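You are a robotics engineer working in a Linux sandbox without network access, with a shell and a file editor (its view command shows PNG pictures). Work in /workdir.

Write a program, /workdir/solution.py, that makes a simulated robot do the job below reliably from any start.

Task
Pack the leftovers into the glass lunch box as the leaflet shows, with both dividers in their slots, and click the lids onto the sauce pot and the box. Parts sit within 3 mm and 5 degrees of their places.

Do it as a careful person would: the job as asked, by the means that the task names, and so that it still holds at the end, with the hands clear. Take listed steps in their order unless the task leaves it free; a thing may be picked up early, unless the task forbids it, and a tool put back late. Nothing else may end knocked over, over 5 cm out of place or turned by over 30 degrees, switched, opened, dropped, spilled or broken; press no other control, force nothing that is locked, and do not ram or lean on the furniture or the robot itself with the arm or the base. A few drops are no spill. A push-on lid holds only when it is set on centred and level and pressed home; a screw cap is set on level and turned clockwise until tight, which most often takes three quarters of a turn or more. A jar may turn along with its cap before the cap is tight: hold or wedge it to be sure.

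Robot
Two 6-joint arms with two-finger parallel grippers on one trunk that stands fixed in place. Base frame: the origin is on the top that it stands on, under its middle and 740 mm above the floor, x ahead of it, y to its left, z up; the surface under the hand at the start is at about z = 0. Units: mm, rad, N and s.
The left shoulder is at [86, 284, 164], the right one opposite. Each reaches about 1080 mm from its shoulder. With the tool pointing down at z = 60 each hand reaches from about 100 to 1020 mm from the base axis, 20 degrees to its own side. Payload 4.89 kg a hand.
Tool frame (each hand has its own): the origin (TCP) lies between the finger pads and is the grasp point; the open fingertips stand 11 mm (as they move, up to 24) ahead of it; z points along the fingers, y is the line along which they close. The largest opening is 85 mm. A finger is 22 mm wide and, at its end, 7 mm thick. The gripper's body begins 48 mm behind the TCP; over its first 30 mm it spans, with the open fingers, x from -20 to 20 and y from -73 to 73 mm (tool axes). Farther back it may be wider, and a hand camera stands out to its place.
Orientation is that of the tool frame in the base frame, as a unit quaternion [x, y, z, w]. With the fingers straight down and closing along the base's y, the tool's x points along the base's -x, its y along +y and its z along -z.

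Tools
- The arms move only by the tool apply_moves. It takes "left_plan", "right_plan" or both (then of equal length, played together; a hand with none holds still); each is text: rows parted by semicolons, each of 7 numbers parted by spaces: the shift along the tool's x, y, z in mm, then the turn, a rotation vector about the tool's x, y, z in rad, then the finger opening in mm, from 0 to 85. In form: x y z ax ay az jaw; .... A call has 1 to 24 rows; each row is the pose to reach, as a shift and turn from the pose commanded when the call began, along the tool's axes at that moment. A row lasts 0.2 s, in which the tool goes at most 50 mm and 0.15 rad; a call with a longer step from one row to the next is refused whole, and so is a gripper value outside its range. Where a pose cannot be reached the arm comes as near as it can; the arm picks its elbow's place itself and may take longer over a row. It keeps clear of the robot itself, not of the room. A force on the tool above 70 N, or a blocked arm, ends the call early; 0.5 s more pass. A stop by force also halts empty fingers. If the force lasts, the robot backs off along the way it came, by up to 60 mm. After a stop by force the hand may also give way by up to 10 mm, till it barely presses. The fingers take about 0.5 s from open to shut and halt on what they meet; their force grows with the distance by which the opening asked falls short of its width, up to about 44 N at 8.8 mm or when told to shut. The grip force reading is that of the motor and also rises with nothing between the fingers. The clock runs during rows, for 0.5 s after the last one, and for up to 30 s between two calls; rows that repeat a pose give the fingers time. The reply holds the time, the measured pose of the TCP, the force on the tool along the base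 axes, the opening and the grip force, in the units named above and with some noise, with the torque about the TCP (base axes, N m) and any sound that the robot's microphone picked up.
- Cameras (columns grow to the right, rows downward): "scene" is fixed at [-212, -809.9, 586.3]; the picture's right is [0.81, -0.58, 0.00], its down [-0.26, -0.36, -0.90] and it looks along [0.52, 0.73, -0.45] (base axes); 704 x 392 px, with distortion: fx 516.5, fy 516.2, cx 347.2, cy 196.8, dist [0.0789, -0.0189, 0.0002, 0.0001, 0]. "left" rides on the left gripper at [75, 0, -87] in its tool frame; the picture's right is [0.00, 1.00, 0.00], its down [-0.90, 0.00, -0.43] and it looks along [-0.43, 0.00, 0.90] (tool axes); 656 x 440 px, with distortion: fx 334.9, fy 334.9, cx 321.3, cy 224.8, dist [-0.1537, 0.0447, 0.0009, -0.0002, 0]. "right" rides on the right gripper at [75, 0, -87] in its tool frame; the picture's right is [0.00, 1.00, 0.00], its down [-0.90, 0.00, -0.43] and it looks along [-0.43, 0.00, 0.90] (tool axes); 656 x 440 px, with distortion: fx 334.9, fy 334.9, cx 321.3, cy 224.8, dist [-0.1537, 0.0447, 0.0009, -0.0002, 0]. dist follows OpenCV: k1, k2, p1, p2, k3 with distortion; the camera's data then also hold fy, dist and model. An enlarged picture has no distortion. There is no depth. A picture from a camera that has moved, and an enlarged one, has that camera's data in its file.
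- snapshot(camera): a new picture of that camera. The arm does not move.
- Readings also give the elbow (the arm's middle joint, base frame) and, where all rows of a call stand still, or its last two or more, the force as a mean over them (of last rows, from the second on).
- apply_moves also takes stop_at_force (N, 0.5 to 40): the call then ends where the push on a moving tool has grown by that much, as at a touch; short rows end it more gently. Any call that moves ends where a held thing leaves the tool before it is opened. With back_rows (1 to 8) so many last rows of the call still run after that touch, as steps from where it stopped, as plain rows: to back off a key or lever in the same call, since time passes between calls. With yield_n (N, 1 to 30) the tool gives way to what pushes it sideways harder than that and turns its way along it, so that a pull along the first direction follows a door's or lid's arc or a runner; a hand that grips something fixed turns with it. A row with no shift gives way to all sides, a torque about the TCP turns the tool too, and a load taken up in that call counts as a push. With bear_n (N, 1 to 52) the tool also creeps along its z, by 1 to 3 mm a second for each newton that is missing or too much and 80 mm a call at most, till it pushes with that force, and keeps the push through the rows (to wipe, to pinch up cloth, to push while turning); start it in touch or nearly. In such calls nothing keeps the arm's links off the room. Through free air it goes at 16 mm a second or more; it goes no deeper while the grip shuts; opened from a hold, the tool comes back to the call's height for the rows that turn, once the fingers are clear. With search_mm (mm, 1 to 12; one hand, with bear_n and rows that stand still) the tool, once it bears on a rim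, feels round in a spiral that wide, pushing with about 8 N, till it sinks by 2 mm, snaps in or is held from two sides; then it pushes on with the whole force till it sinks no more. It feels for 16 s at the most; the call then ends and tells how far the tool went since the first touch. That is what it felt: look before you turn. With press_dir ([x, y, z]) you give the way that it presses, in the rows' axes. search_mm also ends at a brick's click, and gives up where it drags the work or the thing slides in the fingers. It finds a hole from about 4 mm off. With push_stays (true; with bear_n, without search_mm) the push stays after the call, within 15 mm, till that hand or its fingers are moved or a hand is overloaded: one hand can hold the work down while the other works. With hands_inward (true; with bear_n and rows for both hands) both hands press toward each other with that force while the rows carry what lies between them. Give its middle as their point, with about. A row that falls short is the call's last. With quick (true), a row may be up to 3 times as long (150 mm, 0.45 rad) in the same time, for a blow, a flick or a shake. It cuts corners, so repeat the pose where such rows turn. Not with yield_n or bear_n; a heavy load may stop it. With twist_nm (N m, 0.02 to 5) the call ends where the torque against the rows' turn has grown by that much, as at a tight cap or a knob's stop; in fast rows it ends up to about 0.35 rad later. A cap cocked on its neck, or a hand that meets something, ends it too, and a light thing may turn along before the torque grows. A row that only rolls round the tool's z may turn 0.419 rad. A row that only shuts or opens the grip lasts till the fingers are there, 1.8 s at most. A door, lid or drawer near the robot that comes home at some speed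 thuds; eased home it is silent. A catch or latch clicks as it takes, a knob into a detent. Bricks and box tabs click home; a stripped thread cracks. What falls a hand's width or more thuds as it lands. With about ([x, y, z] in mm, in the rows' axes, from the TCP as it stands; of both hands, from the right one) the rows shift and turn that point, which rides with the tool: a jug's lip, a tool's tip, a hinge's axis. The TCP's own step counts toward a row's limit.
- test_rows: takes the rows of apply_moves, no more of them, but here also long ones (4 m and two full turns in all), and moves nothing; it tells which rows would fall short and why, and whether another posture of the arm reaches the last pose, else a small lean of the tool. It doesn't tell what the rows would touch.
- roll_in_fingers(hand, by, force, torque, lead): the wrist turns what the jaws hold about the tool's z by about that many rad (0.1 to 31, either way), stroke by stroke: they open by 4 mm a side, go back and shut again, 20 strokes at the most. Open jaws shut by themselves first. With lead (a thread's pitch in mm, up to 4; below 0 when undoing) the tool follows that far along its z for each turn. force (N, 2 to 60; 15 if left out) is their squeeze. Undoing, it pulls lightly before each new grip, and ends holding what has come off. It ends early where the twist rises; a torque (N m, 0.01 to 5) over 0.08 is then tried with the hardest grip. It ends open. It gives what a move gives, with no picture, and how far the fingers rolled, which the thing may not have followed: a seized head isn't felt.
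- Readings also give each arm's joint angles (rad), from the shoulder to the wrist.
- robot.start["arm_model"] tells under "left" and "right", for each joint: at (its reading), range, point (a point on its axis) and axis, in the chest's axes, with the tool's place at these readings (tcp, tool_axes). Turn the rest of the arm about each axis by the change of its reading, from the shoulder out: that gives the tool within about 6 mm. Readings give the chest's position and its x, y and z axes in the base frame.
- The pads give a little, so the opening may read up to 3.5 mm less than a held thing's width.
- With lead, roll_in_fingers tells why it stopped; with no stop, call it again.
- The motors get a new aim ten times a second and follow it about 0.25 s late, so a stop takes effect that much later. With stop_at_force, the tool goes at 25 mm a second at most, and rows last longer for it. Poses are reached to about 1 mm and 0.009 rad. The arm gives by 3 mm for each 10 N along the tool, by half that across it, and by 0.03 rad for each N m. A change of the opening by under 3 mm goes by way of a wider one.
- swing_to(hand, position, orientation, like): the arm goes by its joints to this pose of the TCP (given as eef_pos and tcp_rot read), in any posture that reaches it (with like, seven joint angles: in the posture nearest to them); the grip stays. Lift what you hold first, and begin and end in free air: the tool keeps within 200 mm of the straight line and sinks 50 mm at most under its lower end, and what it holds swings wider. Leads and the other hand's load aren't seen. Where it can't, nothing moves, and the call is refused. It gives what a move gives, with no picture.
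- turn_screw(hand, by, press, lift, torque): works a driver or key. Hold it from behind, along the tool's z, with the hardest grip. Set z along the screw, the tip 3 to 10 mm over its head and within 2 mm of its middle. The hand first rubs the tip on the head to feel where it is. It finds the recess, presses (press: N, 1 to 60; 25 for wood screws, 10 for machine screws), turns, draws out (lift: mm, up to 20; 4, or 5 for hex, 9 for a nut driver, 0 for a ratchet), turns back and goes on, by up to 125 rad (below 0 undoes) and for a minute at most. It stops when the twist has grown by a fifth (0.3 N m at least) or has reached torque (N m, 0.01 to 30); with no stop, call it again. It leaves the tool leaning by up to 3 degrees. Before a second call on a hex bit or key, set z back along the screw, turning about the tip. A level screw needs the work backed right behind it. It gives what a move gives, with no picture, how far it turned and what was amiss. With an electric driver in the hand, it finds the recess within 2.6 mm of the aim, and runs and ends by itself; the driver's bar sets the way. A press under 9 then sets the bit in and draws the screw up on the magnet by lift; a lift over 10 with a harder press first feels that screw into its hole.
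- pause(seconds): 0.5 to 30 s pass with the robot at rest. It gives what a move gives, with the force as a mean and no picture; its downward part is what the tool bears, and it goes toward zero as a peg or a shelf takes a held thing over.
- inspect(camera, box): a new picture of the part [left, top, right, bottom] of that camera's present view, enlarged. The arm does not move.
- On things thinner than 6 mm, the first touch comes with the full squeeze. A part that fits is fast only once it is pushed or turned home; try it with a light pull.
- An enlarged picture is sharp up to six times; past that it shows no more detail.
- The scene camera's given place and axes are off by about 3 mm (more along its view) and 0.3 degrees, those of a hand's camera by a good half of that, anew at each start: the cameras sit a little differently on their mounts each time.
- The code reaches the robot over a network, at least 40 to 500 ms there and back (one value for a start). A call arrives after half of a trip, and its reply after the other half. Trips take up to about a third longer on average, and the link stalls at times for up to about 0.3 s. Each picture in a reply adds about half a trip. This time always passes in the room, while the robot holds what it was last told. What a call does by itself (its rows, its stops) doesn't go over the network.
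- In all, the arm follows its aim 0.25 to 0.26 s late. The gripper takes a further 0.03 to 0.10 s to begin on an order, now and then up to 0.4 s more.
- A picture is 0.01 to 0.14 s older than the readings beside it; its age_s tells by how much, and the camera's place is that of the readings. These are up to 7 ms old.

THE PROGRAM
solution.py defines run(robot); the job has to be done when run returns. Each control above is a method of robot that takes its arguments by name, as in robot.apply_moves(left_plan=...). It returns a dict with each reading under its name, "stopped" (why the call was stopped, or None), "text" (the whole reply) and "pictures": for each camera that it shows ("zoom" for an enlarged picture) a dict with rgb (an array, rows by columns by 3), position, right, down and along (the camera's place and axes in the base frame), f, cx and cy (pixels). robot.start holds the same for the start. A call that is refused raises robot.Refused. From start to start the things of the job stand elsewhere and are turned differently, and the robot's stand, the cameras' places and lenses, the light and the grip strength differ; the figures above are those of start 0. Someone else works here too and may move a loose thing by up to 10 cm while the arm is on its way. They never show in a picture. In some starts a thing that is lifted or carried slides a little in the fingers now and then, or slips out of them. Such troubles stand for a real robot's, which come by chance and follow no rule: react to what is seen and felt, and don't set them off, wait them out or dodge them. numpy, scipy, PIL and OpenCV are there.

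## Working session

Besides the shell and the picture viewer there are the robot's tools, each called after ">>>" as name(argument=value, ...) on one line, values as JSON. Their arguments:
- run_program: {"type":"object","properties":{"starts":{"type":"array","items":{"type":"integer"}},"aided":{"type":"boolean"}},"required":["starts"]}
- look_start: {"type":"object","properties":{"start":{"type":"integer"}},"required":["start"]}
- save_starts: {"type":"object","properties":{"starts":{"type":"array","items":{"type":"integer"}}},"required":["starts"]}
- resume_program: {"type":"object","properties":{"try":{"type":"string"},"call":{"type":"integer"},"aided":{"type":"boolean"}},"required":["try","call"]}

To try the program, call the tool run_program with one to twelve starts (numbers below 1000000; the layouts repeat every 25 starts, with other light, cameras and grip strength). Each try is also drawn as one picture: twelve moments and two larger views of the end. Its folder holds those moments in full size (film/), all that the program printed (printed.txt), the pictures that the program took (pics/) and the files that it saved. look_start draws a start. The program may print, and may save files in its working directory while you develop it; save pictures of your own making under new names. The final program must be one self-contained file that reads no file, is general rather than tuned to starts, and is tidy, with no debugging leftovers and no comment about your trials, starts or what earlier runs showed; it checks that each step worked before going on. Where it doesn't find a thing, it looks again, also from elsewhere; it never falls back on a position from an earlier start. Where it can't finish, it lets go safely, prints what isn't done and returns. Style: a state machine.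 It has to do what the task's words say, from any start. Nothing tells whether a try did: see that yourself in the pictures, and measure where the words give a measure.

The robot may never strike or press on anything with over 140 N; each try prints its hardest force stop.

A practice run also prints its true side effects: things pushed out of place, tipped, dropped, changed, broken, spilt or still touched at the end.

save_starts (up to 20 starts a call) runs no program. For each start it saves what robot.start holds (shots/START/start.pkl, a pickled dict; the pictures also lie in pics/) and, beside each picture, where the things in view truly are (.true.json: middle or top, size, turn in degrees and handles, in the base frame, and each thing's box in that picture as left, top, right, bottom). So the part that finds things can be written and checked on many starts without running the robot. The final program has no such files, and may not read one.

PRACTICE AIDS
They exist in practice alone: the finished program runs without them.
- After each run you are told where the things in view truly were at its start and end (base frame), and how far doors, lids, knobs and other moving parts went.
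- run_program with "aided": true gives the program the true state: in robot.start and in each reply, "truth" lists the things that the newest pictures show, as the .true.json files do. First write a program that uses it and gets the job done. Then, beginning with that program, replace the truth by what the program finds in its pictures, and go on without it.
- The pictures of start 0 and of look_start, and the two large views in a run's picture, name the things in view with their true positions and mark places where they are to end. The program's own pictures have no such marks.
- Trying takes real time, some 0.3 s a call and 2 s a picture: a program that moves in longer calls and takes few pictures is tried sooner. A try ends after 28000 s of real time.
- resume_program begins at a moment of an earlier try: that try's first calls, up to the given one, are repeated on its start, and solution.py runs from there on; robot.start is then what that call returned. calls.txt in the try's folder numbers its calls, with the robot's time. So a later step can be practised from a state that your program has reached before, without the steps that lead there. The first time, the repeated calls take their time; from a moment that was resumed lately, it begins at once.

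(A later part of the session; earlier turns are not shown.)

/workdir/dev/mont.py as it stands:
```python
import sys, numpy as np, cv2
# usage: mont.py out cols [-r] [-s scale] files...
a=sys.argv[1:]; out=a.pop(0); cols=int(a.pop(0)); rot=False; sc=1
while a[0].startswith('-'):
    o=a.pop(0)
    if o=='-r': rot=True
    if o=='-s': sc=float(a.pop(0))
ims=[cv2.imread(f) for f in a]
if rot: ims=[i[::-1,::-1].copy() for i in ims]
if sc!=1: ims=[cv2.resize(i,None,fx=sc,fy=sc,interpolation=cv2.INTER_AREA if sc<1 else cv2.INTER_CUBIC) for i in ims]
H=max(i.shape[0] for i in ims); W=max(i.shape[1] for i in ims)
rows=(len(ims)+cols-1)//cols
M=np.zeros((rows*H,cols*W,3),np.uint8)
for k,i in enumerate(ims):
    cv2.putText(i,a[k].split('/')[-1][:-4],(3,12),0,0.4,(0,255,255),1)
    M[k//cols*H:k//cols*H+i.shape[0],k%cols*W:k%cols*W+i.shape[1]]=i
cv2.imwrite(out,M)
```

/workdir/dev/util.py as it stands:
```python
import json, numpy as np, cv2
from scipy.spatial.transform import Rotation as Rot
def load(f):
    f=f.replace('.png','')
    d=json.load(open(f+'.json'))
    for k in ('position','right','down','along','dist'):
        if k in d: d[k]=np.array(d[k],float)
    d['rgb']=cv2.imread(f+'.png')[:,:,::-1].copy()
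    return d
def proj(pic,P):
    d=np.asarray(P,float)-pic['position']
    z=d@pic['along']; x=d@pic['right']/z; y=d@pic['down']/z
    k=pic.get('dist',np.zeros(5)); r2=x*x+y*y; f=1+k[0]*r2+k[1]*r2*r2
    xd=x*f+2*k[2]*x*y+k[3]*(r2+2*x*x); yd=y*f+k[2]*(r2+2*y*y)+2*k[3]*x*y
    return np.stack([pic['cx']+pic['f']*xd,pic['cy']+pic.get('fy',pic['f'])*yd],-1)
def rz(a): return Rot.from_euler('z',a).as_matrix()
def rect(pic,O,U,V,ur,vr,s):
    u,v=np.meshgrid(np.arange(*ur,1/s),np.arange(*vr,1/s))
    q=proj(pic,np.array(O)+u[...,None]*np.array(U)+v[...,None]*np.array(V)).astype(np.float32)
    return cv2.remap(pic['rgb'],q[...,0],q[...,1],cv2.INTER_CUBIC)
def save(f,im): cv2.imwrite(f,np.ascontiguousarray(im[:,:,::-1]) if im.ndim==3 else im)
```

View /workdir/pics/m1.png

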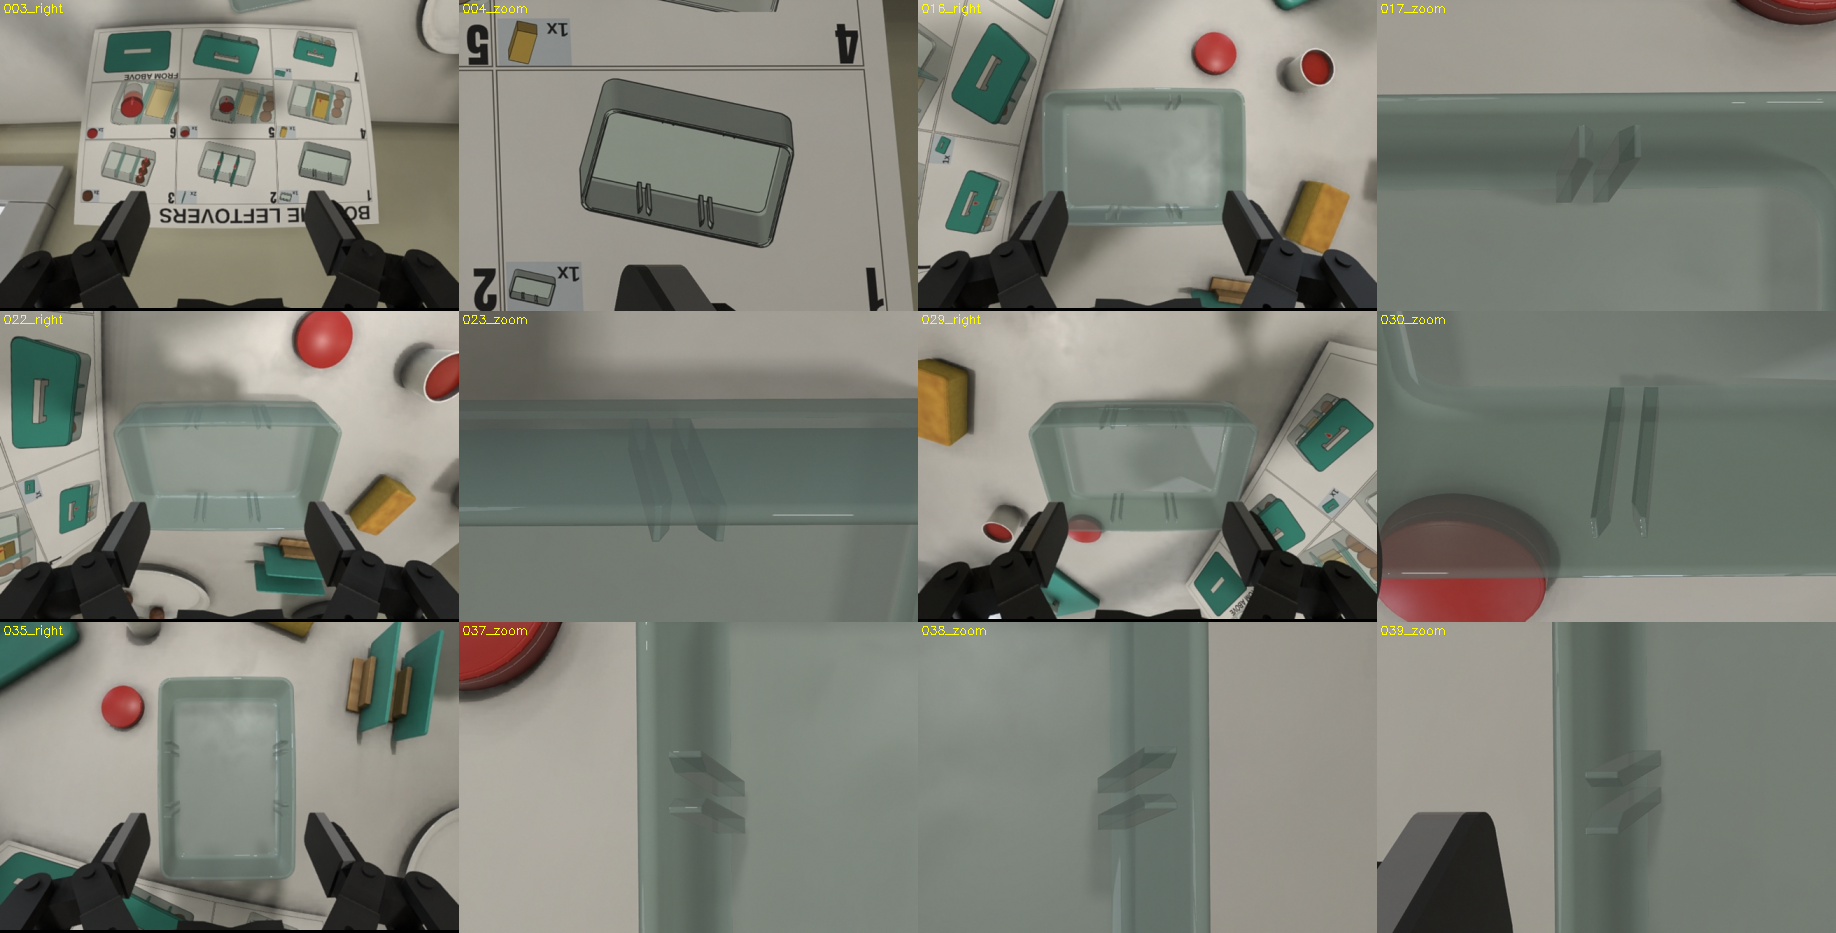

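View /workdir/pics/m2.png

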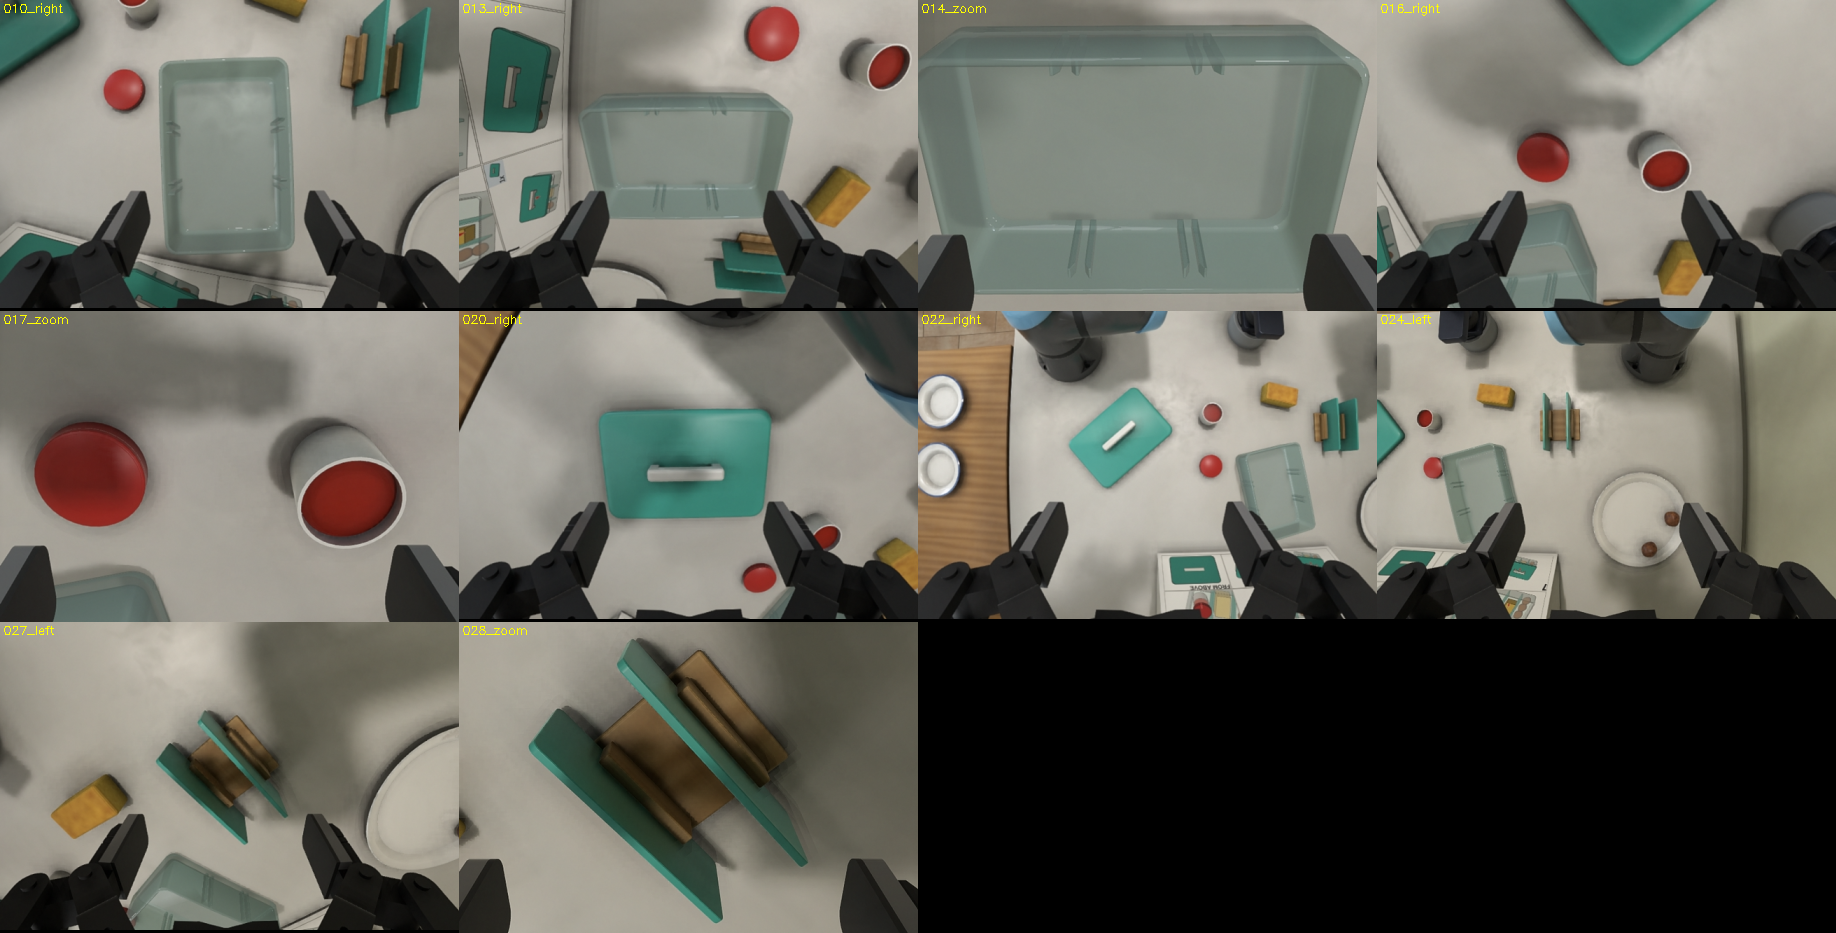

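```bash
cd /workdir && cat > dev/t1.py <<'E'
import sys,glob,json; sys.path.insert(0,'dev')
from util import *
# leaflet sheet rectified, and the table plane rectified
ims=[]
for st in (0,3,6,9):
    d=f'runs/012_start{st}'; k=json.load(open(d+'/known.json')); L=k['leaflet'][0]
    fs=sorted(f for f in glob.glob(d+'/pics/*.png') if '/000' not in f)[:8]
    yaw=np.radians(L['yaw']+90); X=rz(yaw)[:,0]; Y=rz(yaw)[:,1]
    O=np.array([*L['centre'][:2],0])-96*X; V=X*np.cos(np.radians(62))+np.array([0,0,np.sin(np.radians(62))])
    for f in (fs[2],fs[6]):
        im=rect(load(f),O,-Y,-V,(-230,230),(-200,20),1).copy()
        for u in range(-200,201,50): cv2.line(im,(230+u,205),(230+u,220),(255,0,0))
        for v in range(0,200,25): cv2.line(im,(0,200-v),(10,200-v),(255,0,0))
        ims.append(im)
save('pics/a.png',np.vstack([np.hstack(ims[:4]),np.hstack(ims[4:])]))
for st in range(15):
    for f in glob.glob(f'shots/{st}/pics/*scene.true.json'):
        T=json.load(open(f)); T=T if isinstance(T,list) else T.get('things',T)
        print(st,[(t['centre'][:2],t['yaw']) for t in T if t['name'] in('glass lunch box','leaflet')])
E
python3 dev/t1.py; ls runs/012_start3; python3 dev/mont.py pics/m1.png 3 runs/012_start4/pics/{000_scene,004_left,007_left,009_left,011_left,022_right}.png; grep -h -i "heard\|snap\|click" runs/007_start1/printed.txt | head
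```

```text
0 [([368.0, -19.0], 43.0), ([614.0, 9.0], -93.0)]
1 [([384.0, 38.0], 13.0), ([620.0, -10.0], -90.0)]
2 [([363.0, -159.0], -88.0), ([618.0, -5.0], -89.0)]
3 [([187.0, 76.0], 9.0), ([605.0, 61.0], -92.0)]
4 [([290.0, -130.0], 170.0), ([576.0, -10.0], -90.0)]
5 [([369.0, 42.0], 9.0), ([607.0, 171.0], -89.0)]
6 [([220.0, -40.0], 167.0), ([619.0, -78.0], -88.0)]
7 [([205.0, 15.0], -177.0), ([627.0, -2.0], -92.0)]
8 [([267.0, -10.0], 179.0), ([623.0, 33.0], -92.0)]
9 [([402.0, -85.0], -12.0), ([633.0, -32.0], -91.0)]
10 [([205.0, -11.0], -55.0), ([632.0, -9.0], -89.0)]
11 [([377.0, -1.0], 91.0), ([567.0, 61.0], -88.0)]
12 [([198.0, -113.0], -63.0), ([632.0, 5.0], -90.0)]
13 [([290.0, 3.0], -162.0), ([624.0, -15.0], -90.0)]
14 [([351.0, 88.0], -88.0), ([626.0, 83.0], -92.0)]
calls.txt
film
film.png
known.json
pics
printed.txt
solution.py[ WARN:0@0.015] global loadsave.cpp:275 findDecoder imread_('runs/012_start4/pics/004_left.png'): can't open/read file: check file path/integrity
[ WARN:0@0.031] global loadsave.cpp:275 findDecoder imread_('runs/012_start4/pics/011_left.png'): can't open/read file: check file path/integrity
Traceback (most recent call last):
  File "/workdir/dev/mont.py", line 11, in <module>
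    H=max(i.shape[0] for i in ims); W=max(i.shape[1] for i in ims)
  File "/workdir/dev/mont.py", line 11, in <genexpr>
    H=max(i.shape[0] for i in ims); W=max(i.shape[1] for i in ims)
          ^^^^^^^
AttributeError: 'NoneType' object has no attribute 'shape'
```

View /workdir/pics/a.png

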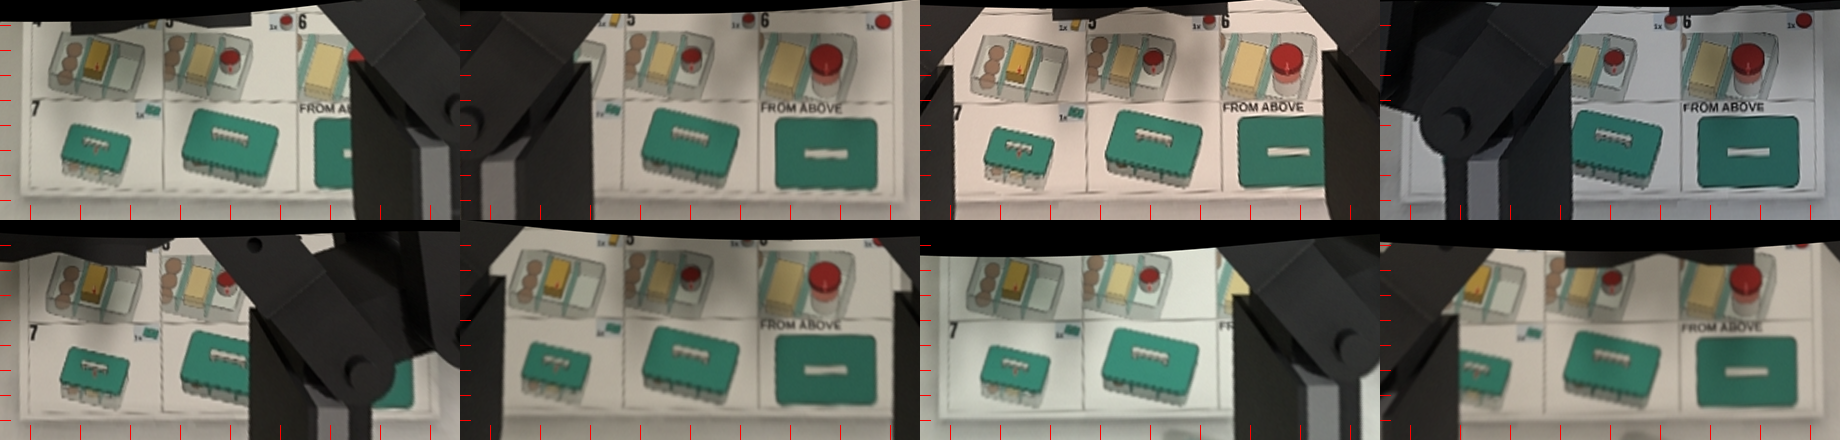

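View /workdir/pics/m1.png

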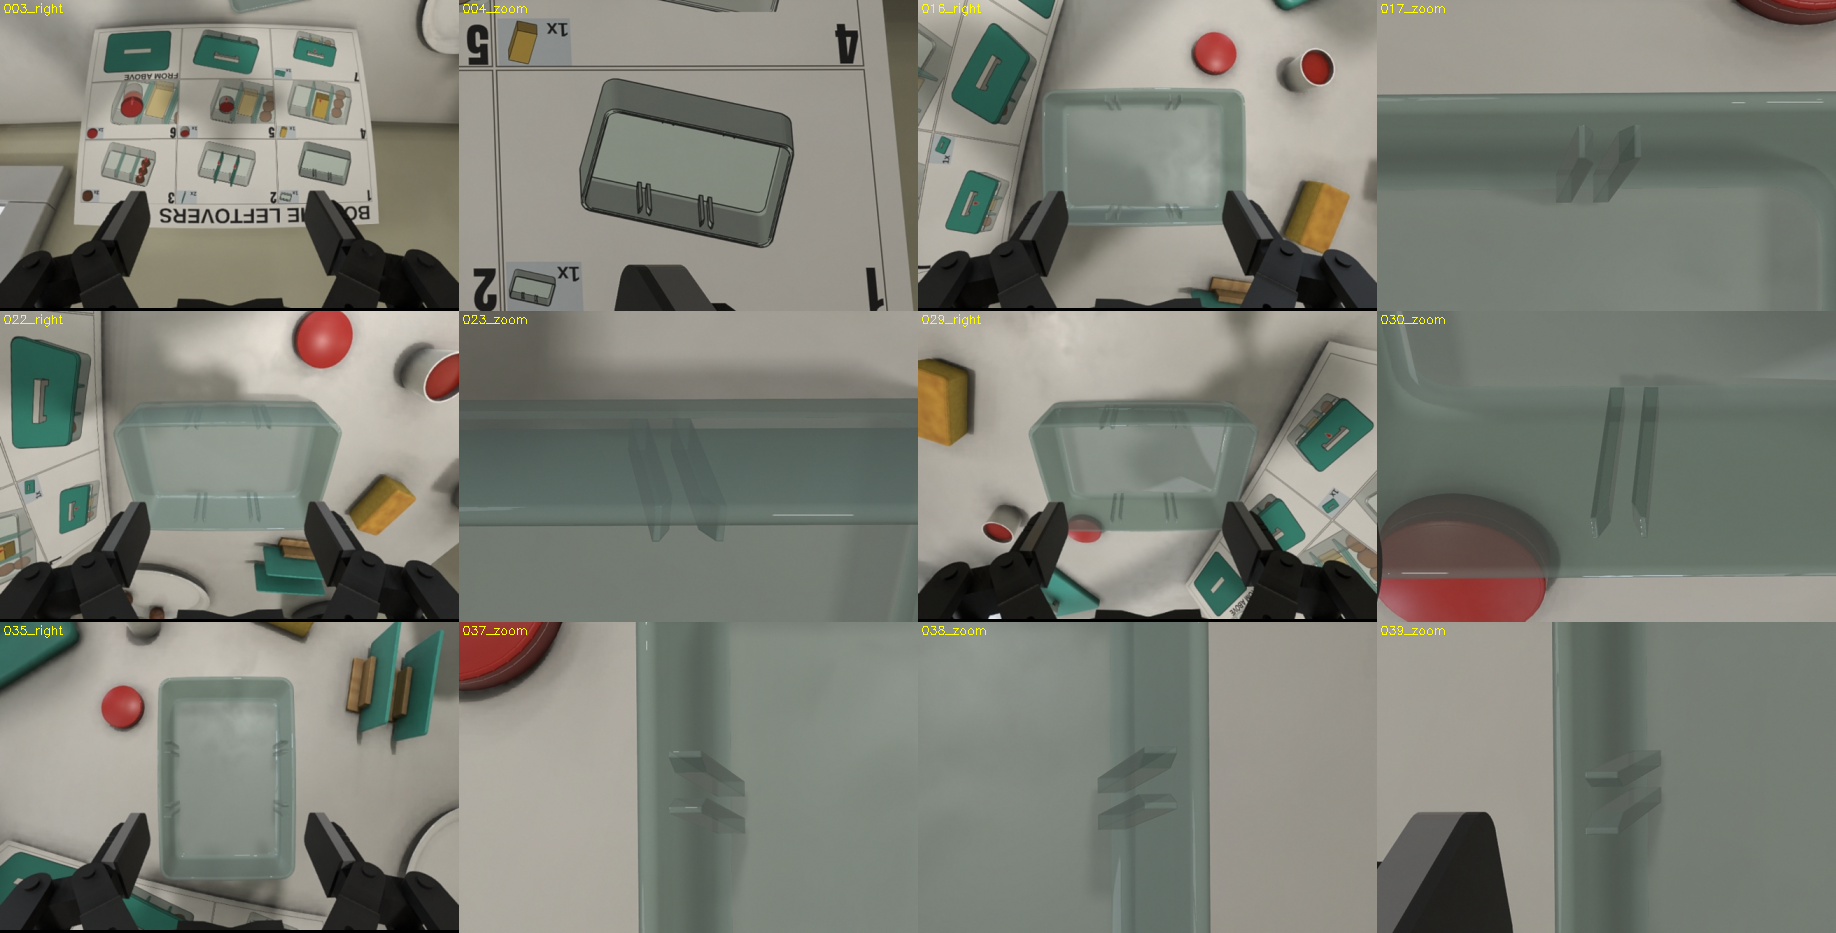

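```bash
cd /workdir && F=($(ls runs/012_start4/pics/*.png)); python3 dev/mont.py pics/m1.png 3 ${F[2]} ${F[3]} ${F[4]} ${F[5]} ${F[6]} ${F[10]}; echo ${F[@]:2:9}; cat > dev/t2.py <<'E'
import sys,glob,json; sys.path.insert(0,'dev')
from util import *
ims=[]
for st in (0,2,3,4,5,6):
    fs=sorted(f for f in glob.glob(f'runs/012_start{st}/pics/*.png') if '/000' not in f)[:8]
    im=load(fs[0])['rgb']
    im=np.hstack([im[262:372,140:230],im[262:372,420:510]])
    ims.append(cv2.resize(im,None,fx=3.4,fy=3.4,interpolation=cv2.INTER_NEAREST))
save('pics/a.png',np.vstack([np.hstack(ims[:3]),np.hstack(ims[3:])]))
E
python3 dev/t2.py
```

```text
runs/012_start4/pics/000_scene.png runs/012_start4/pics/005_left.png runs/012_start4/pics/007_left.png runs/012_start4/pics/009_left.png runs/012_start4/pics/012_left.png runs/012_start4/pics/015_right.png runs/012_start4/pics/018_right.png runs/012_start4/pics/020_right.png runs/012_start4/pics/022_right.png
```

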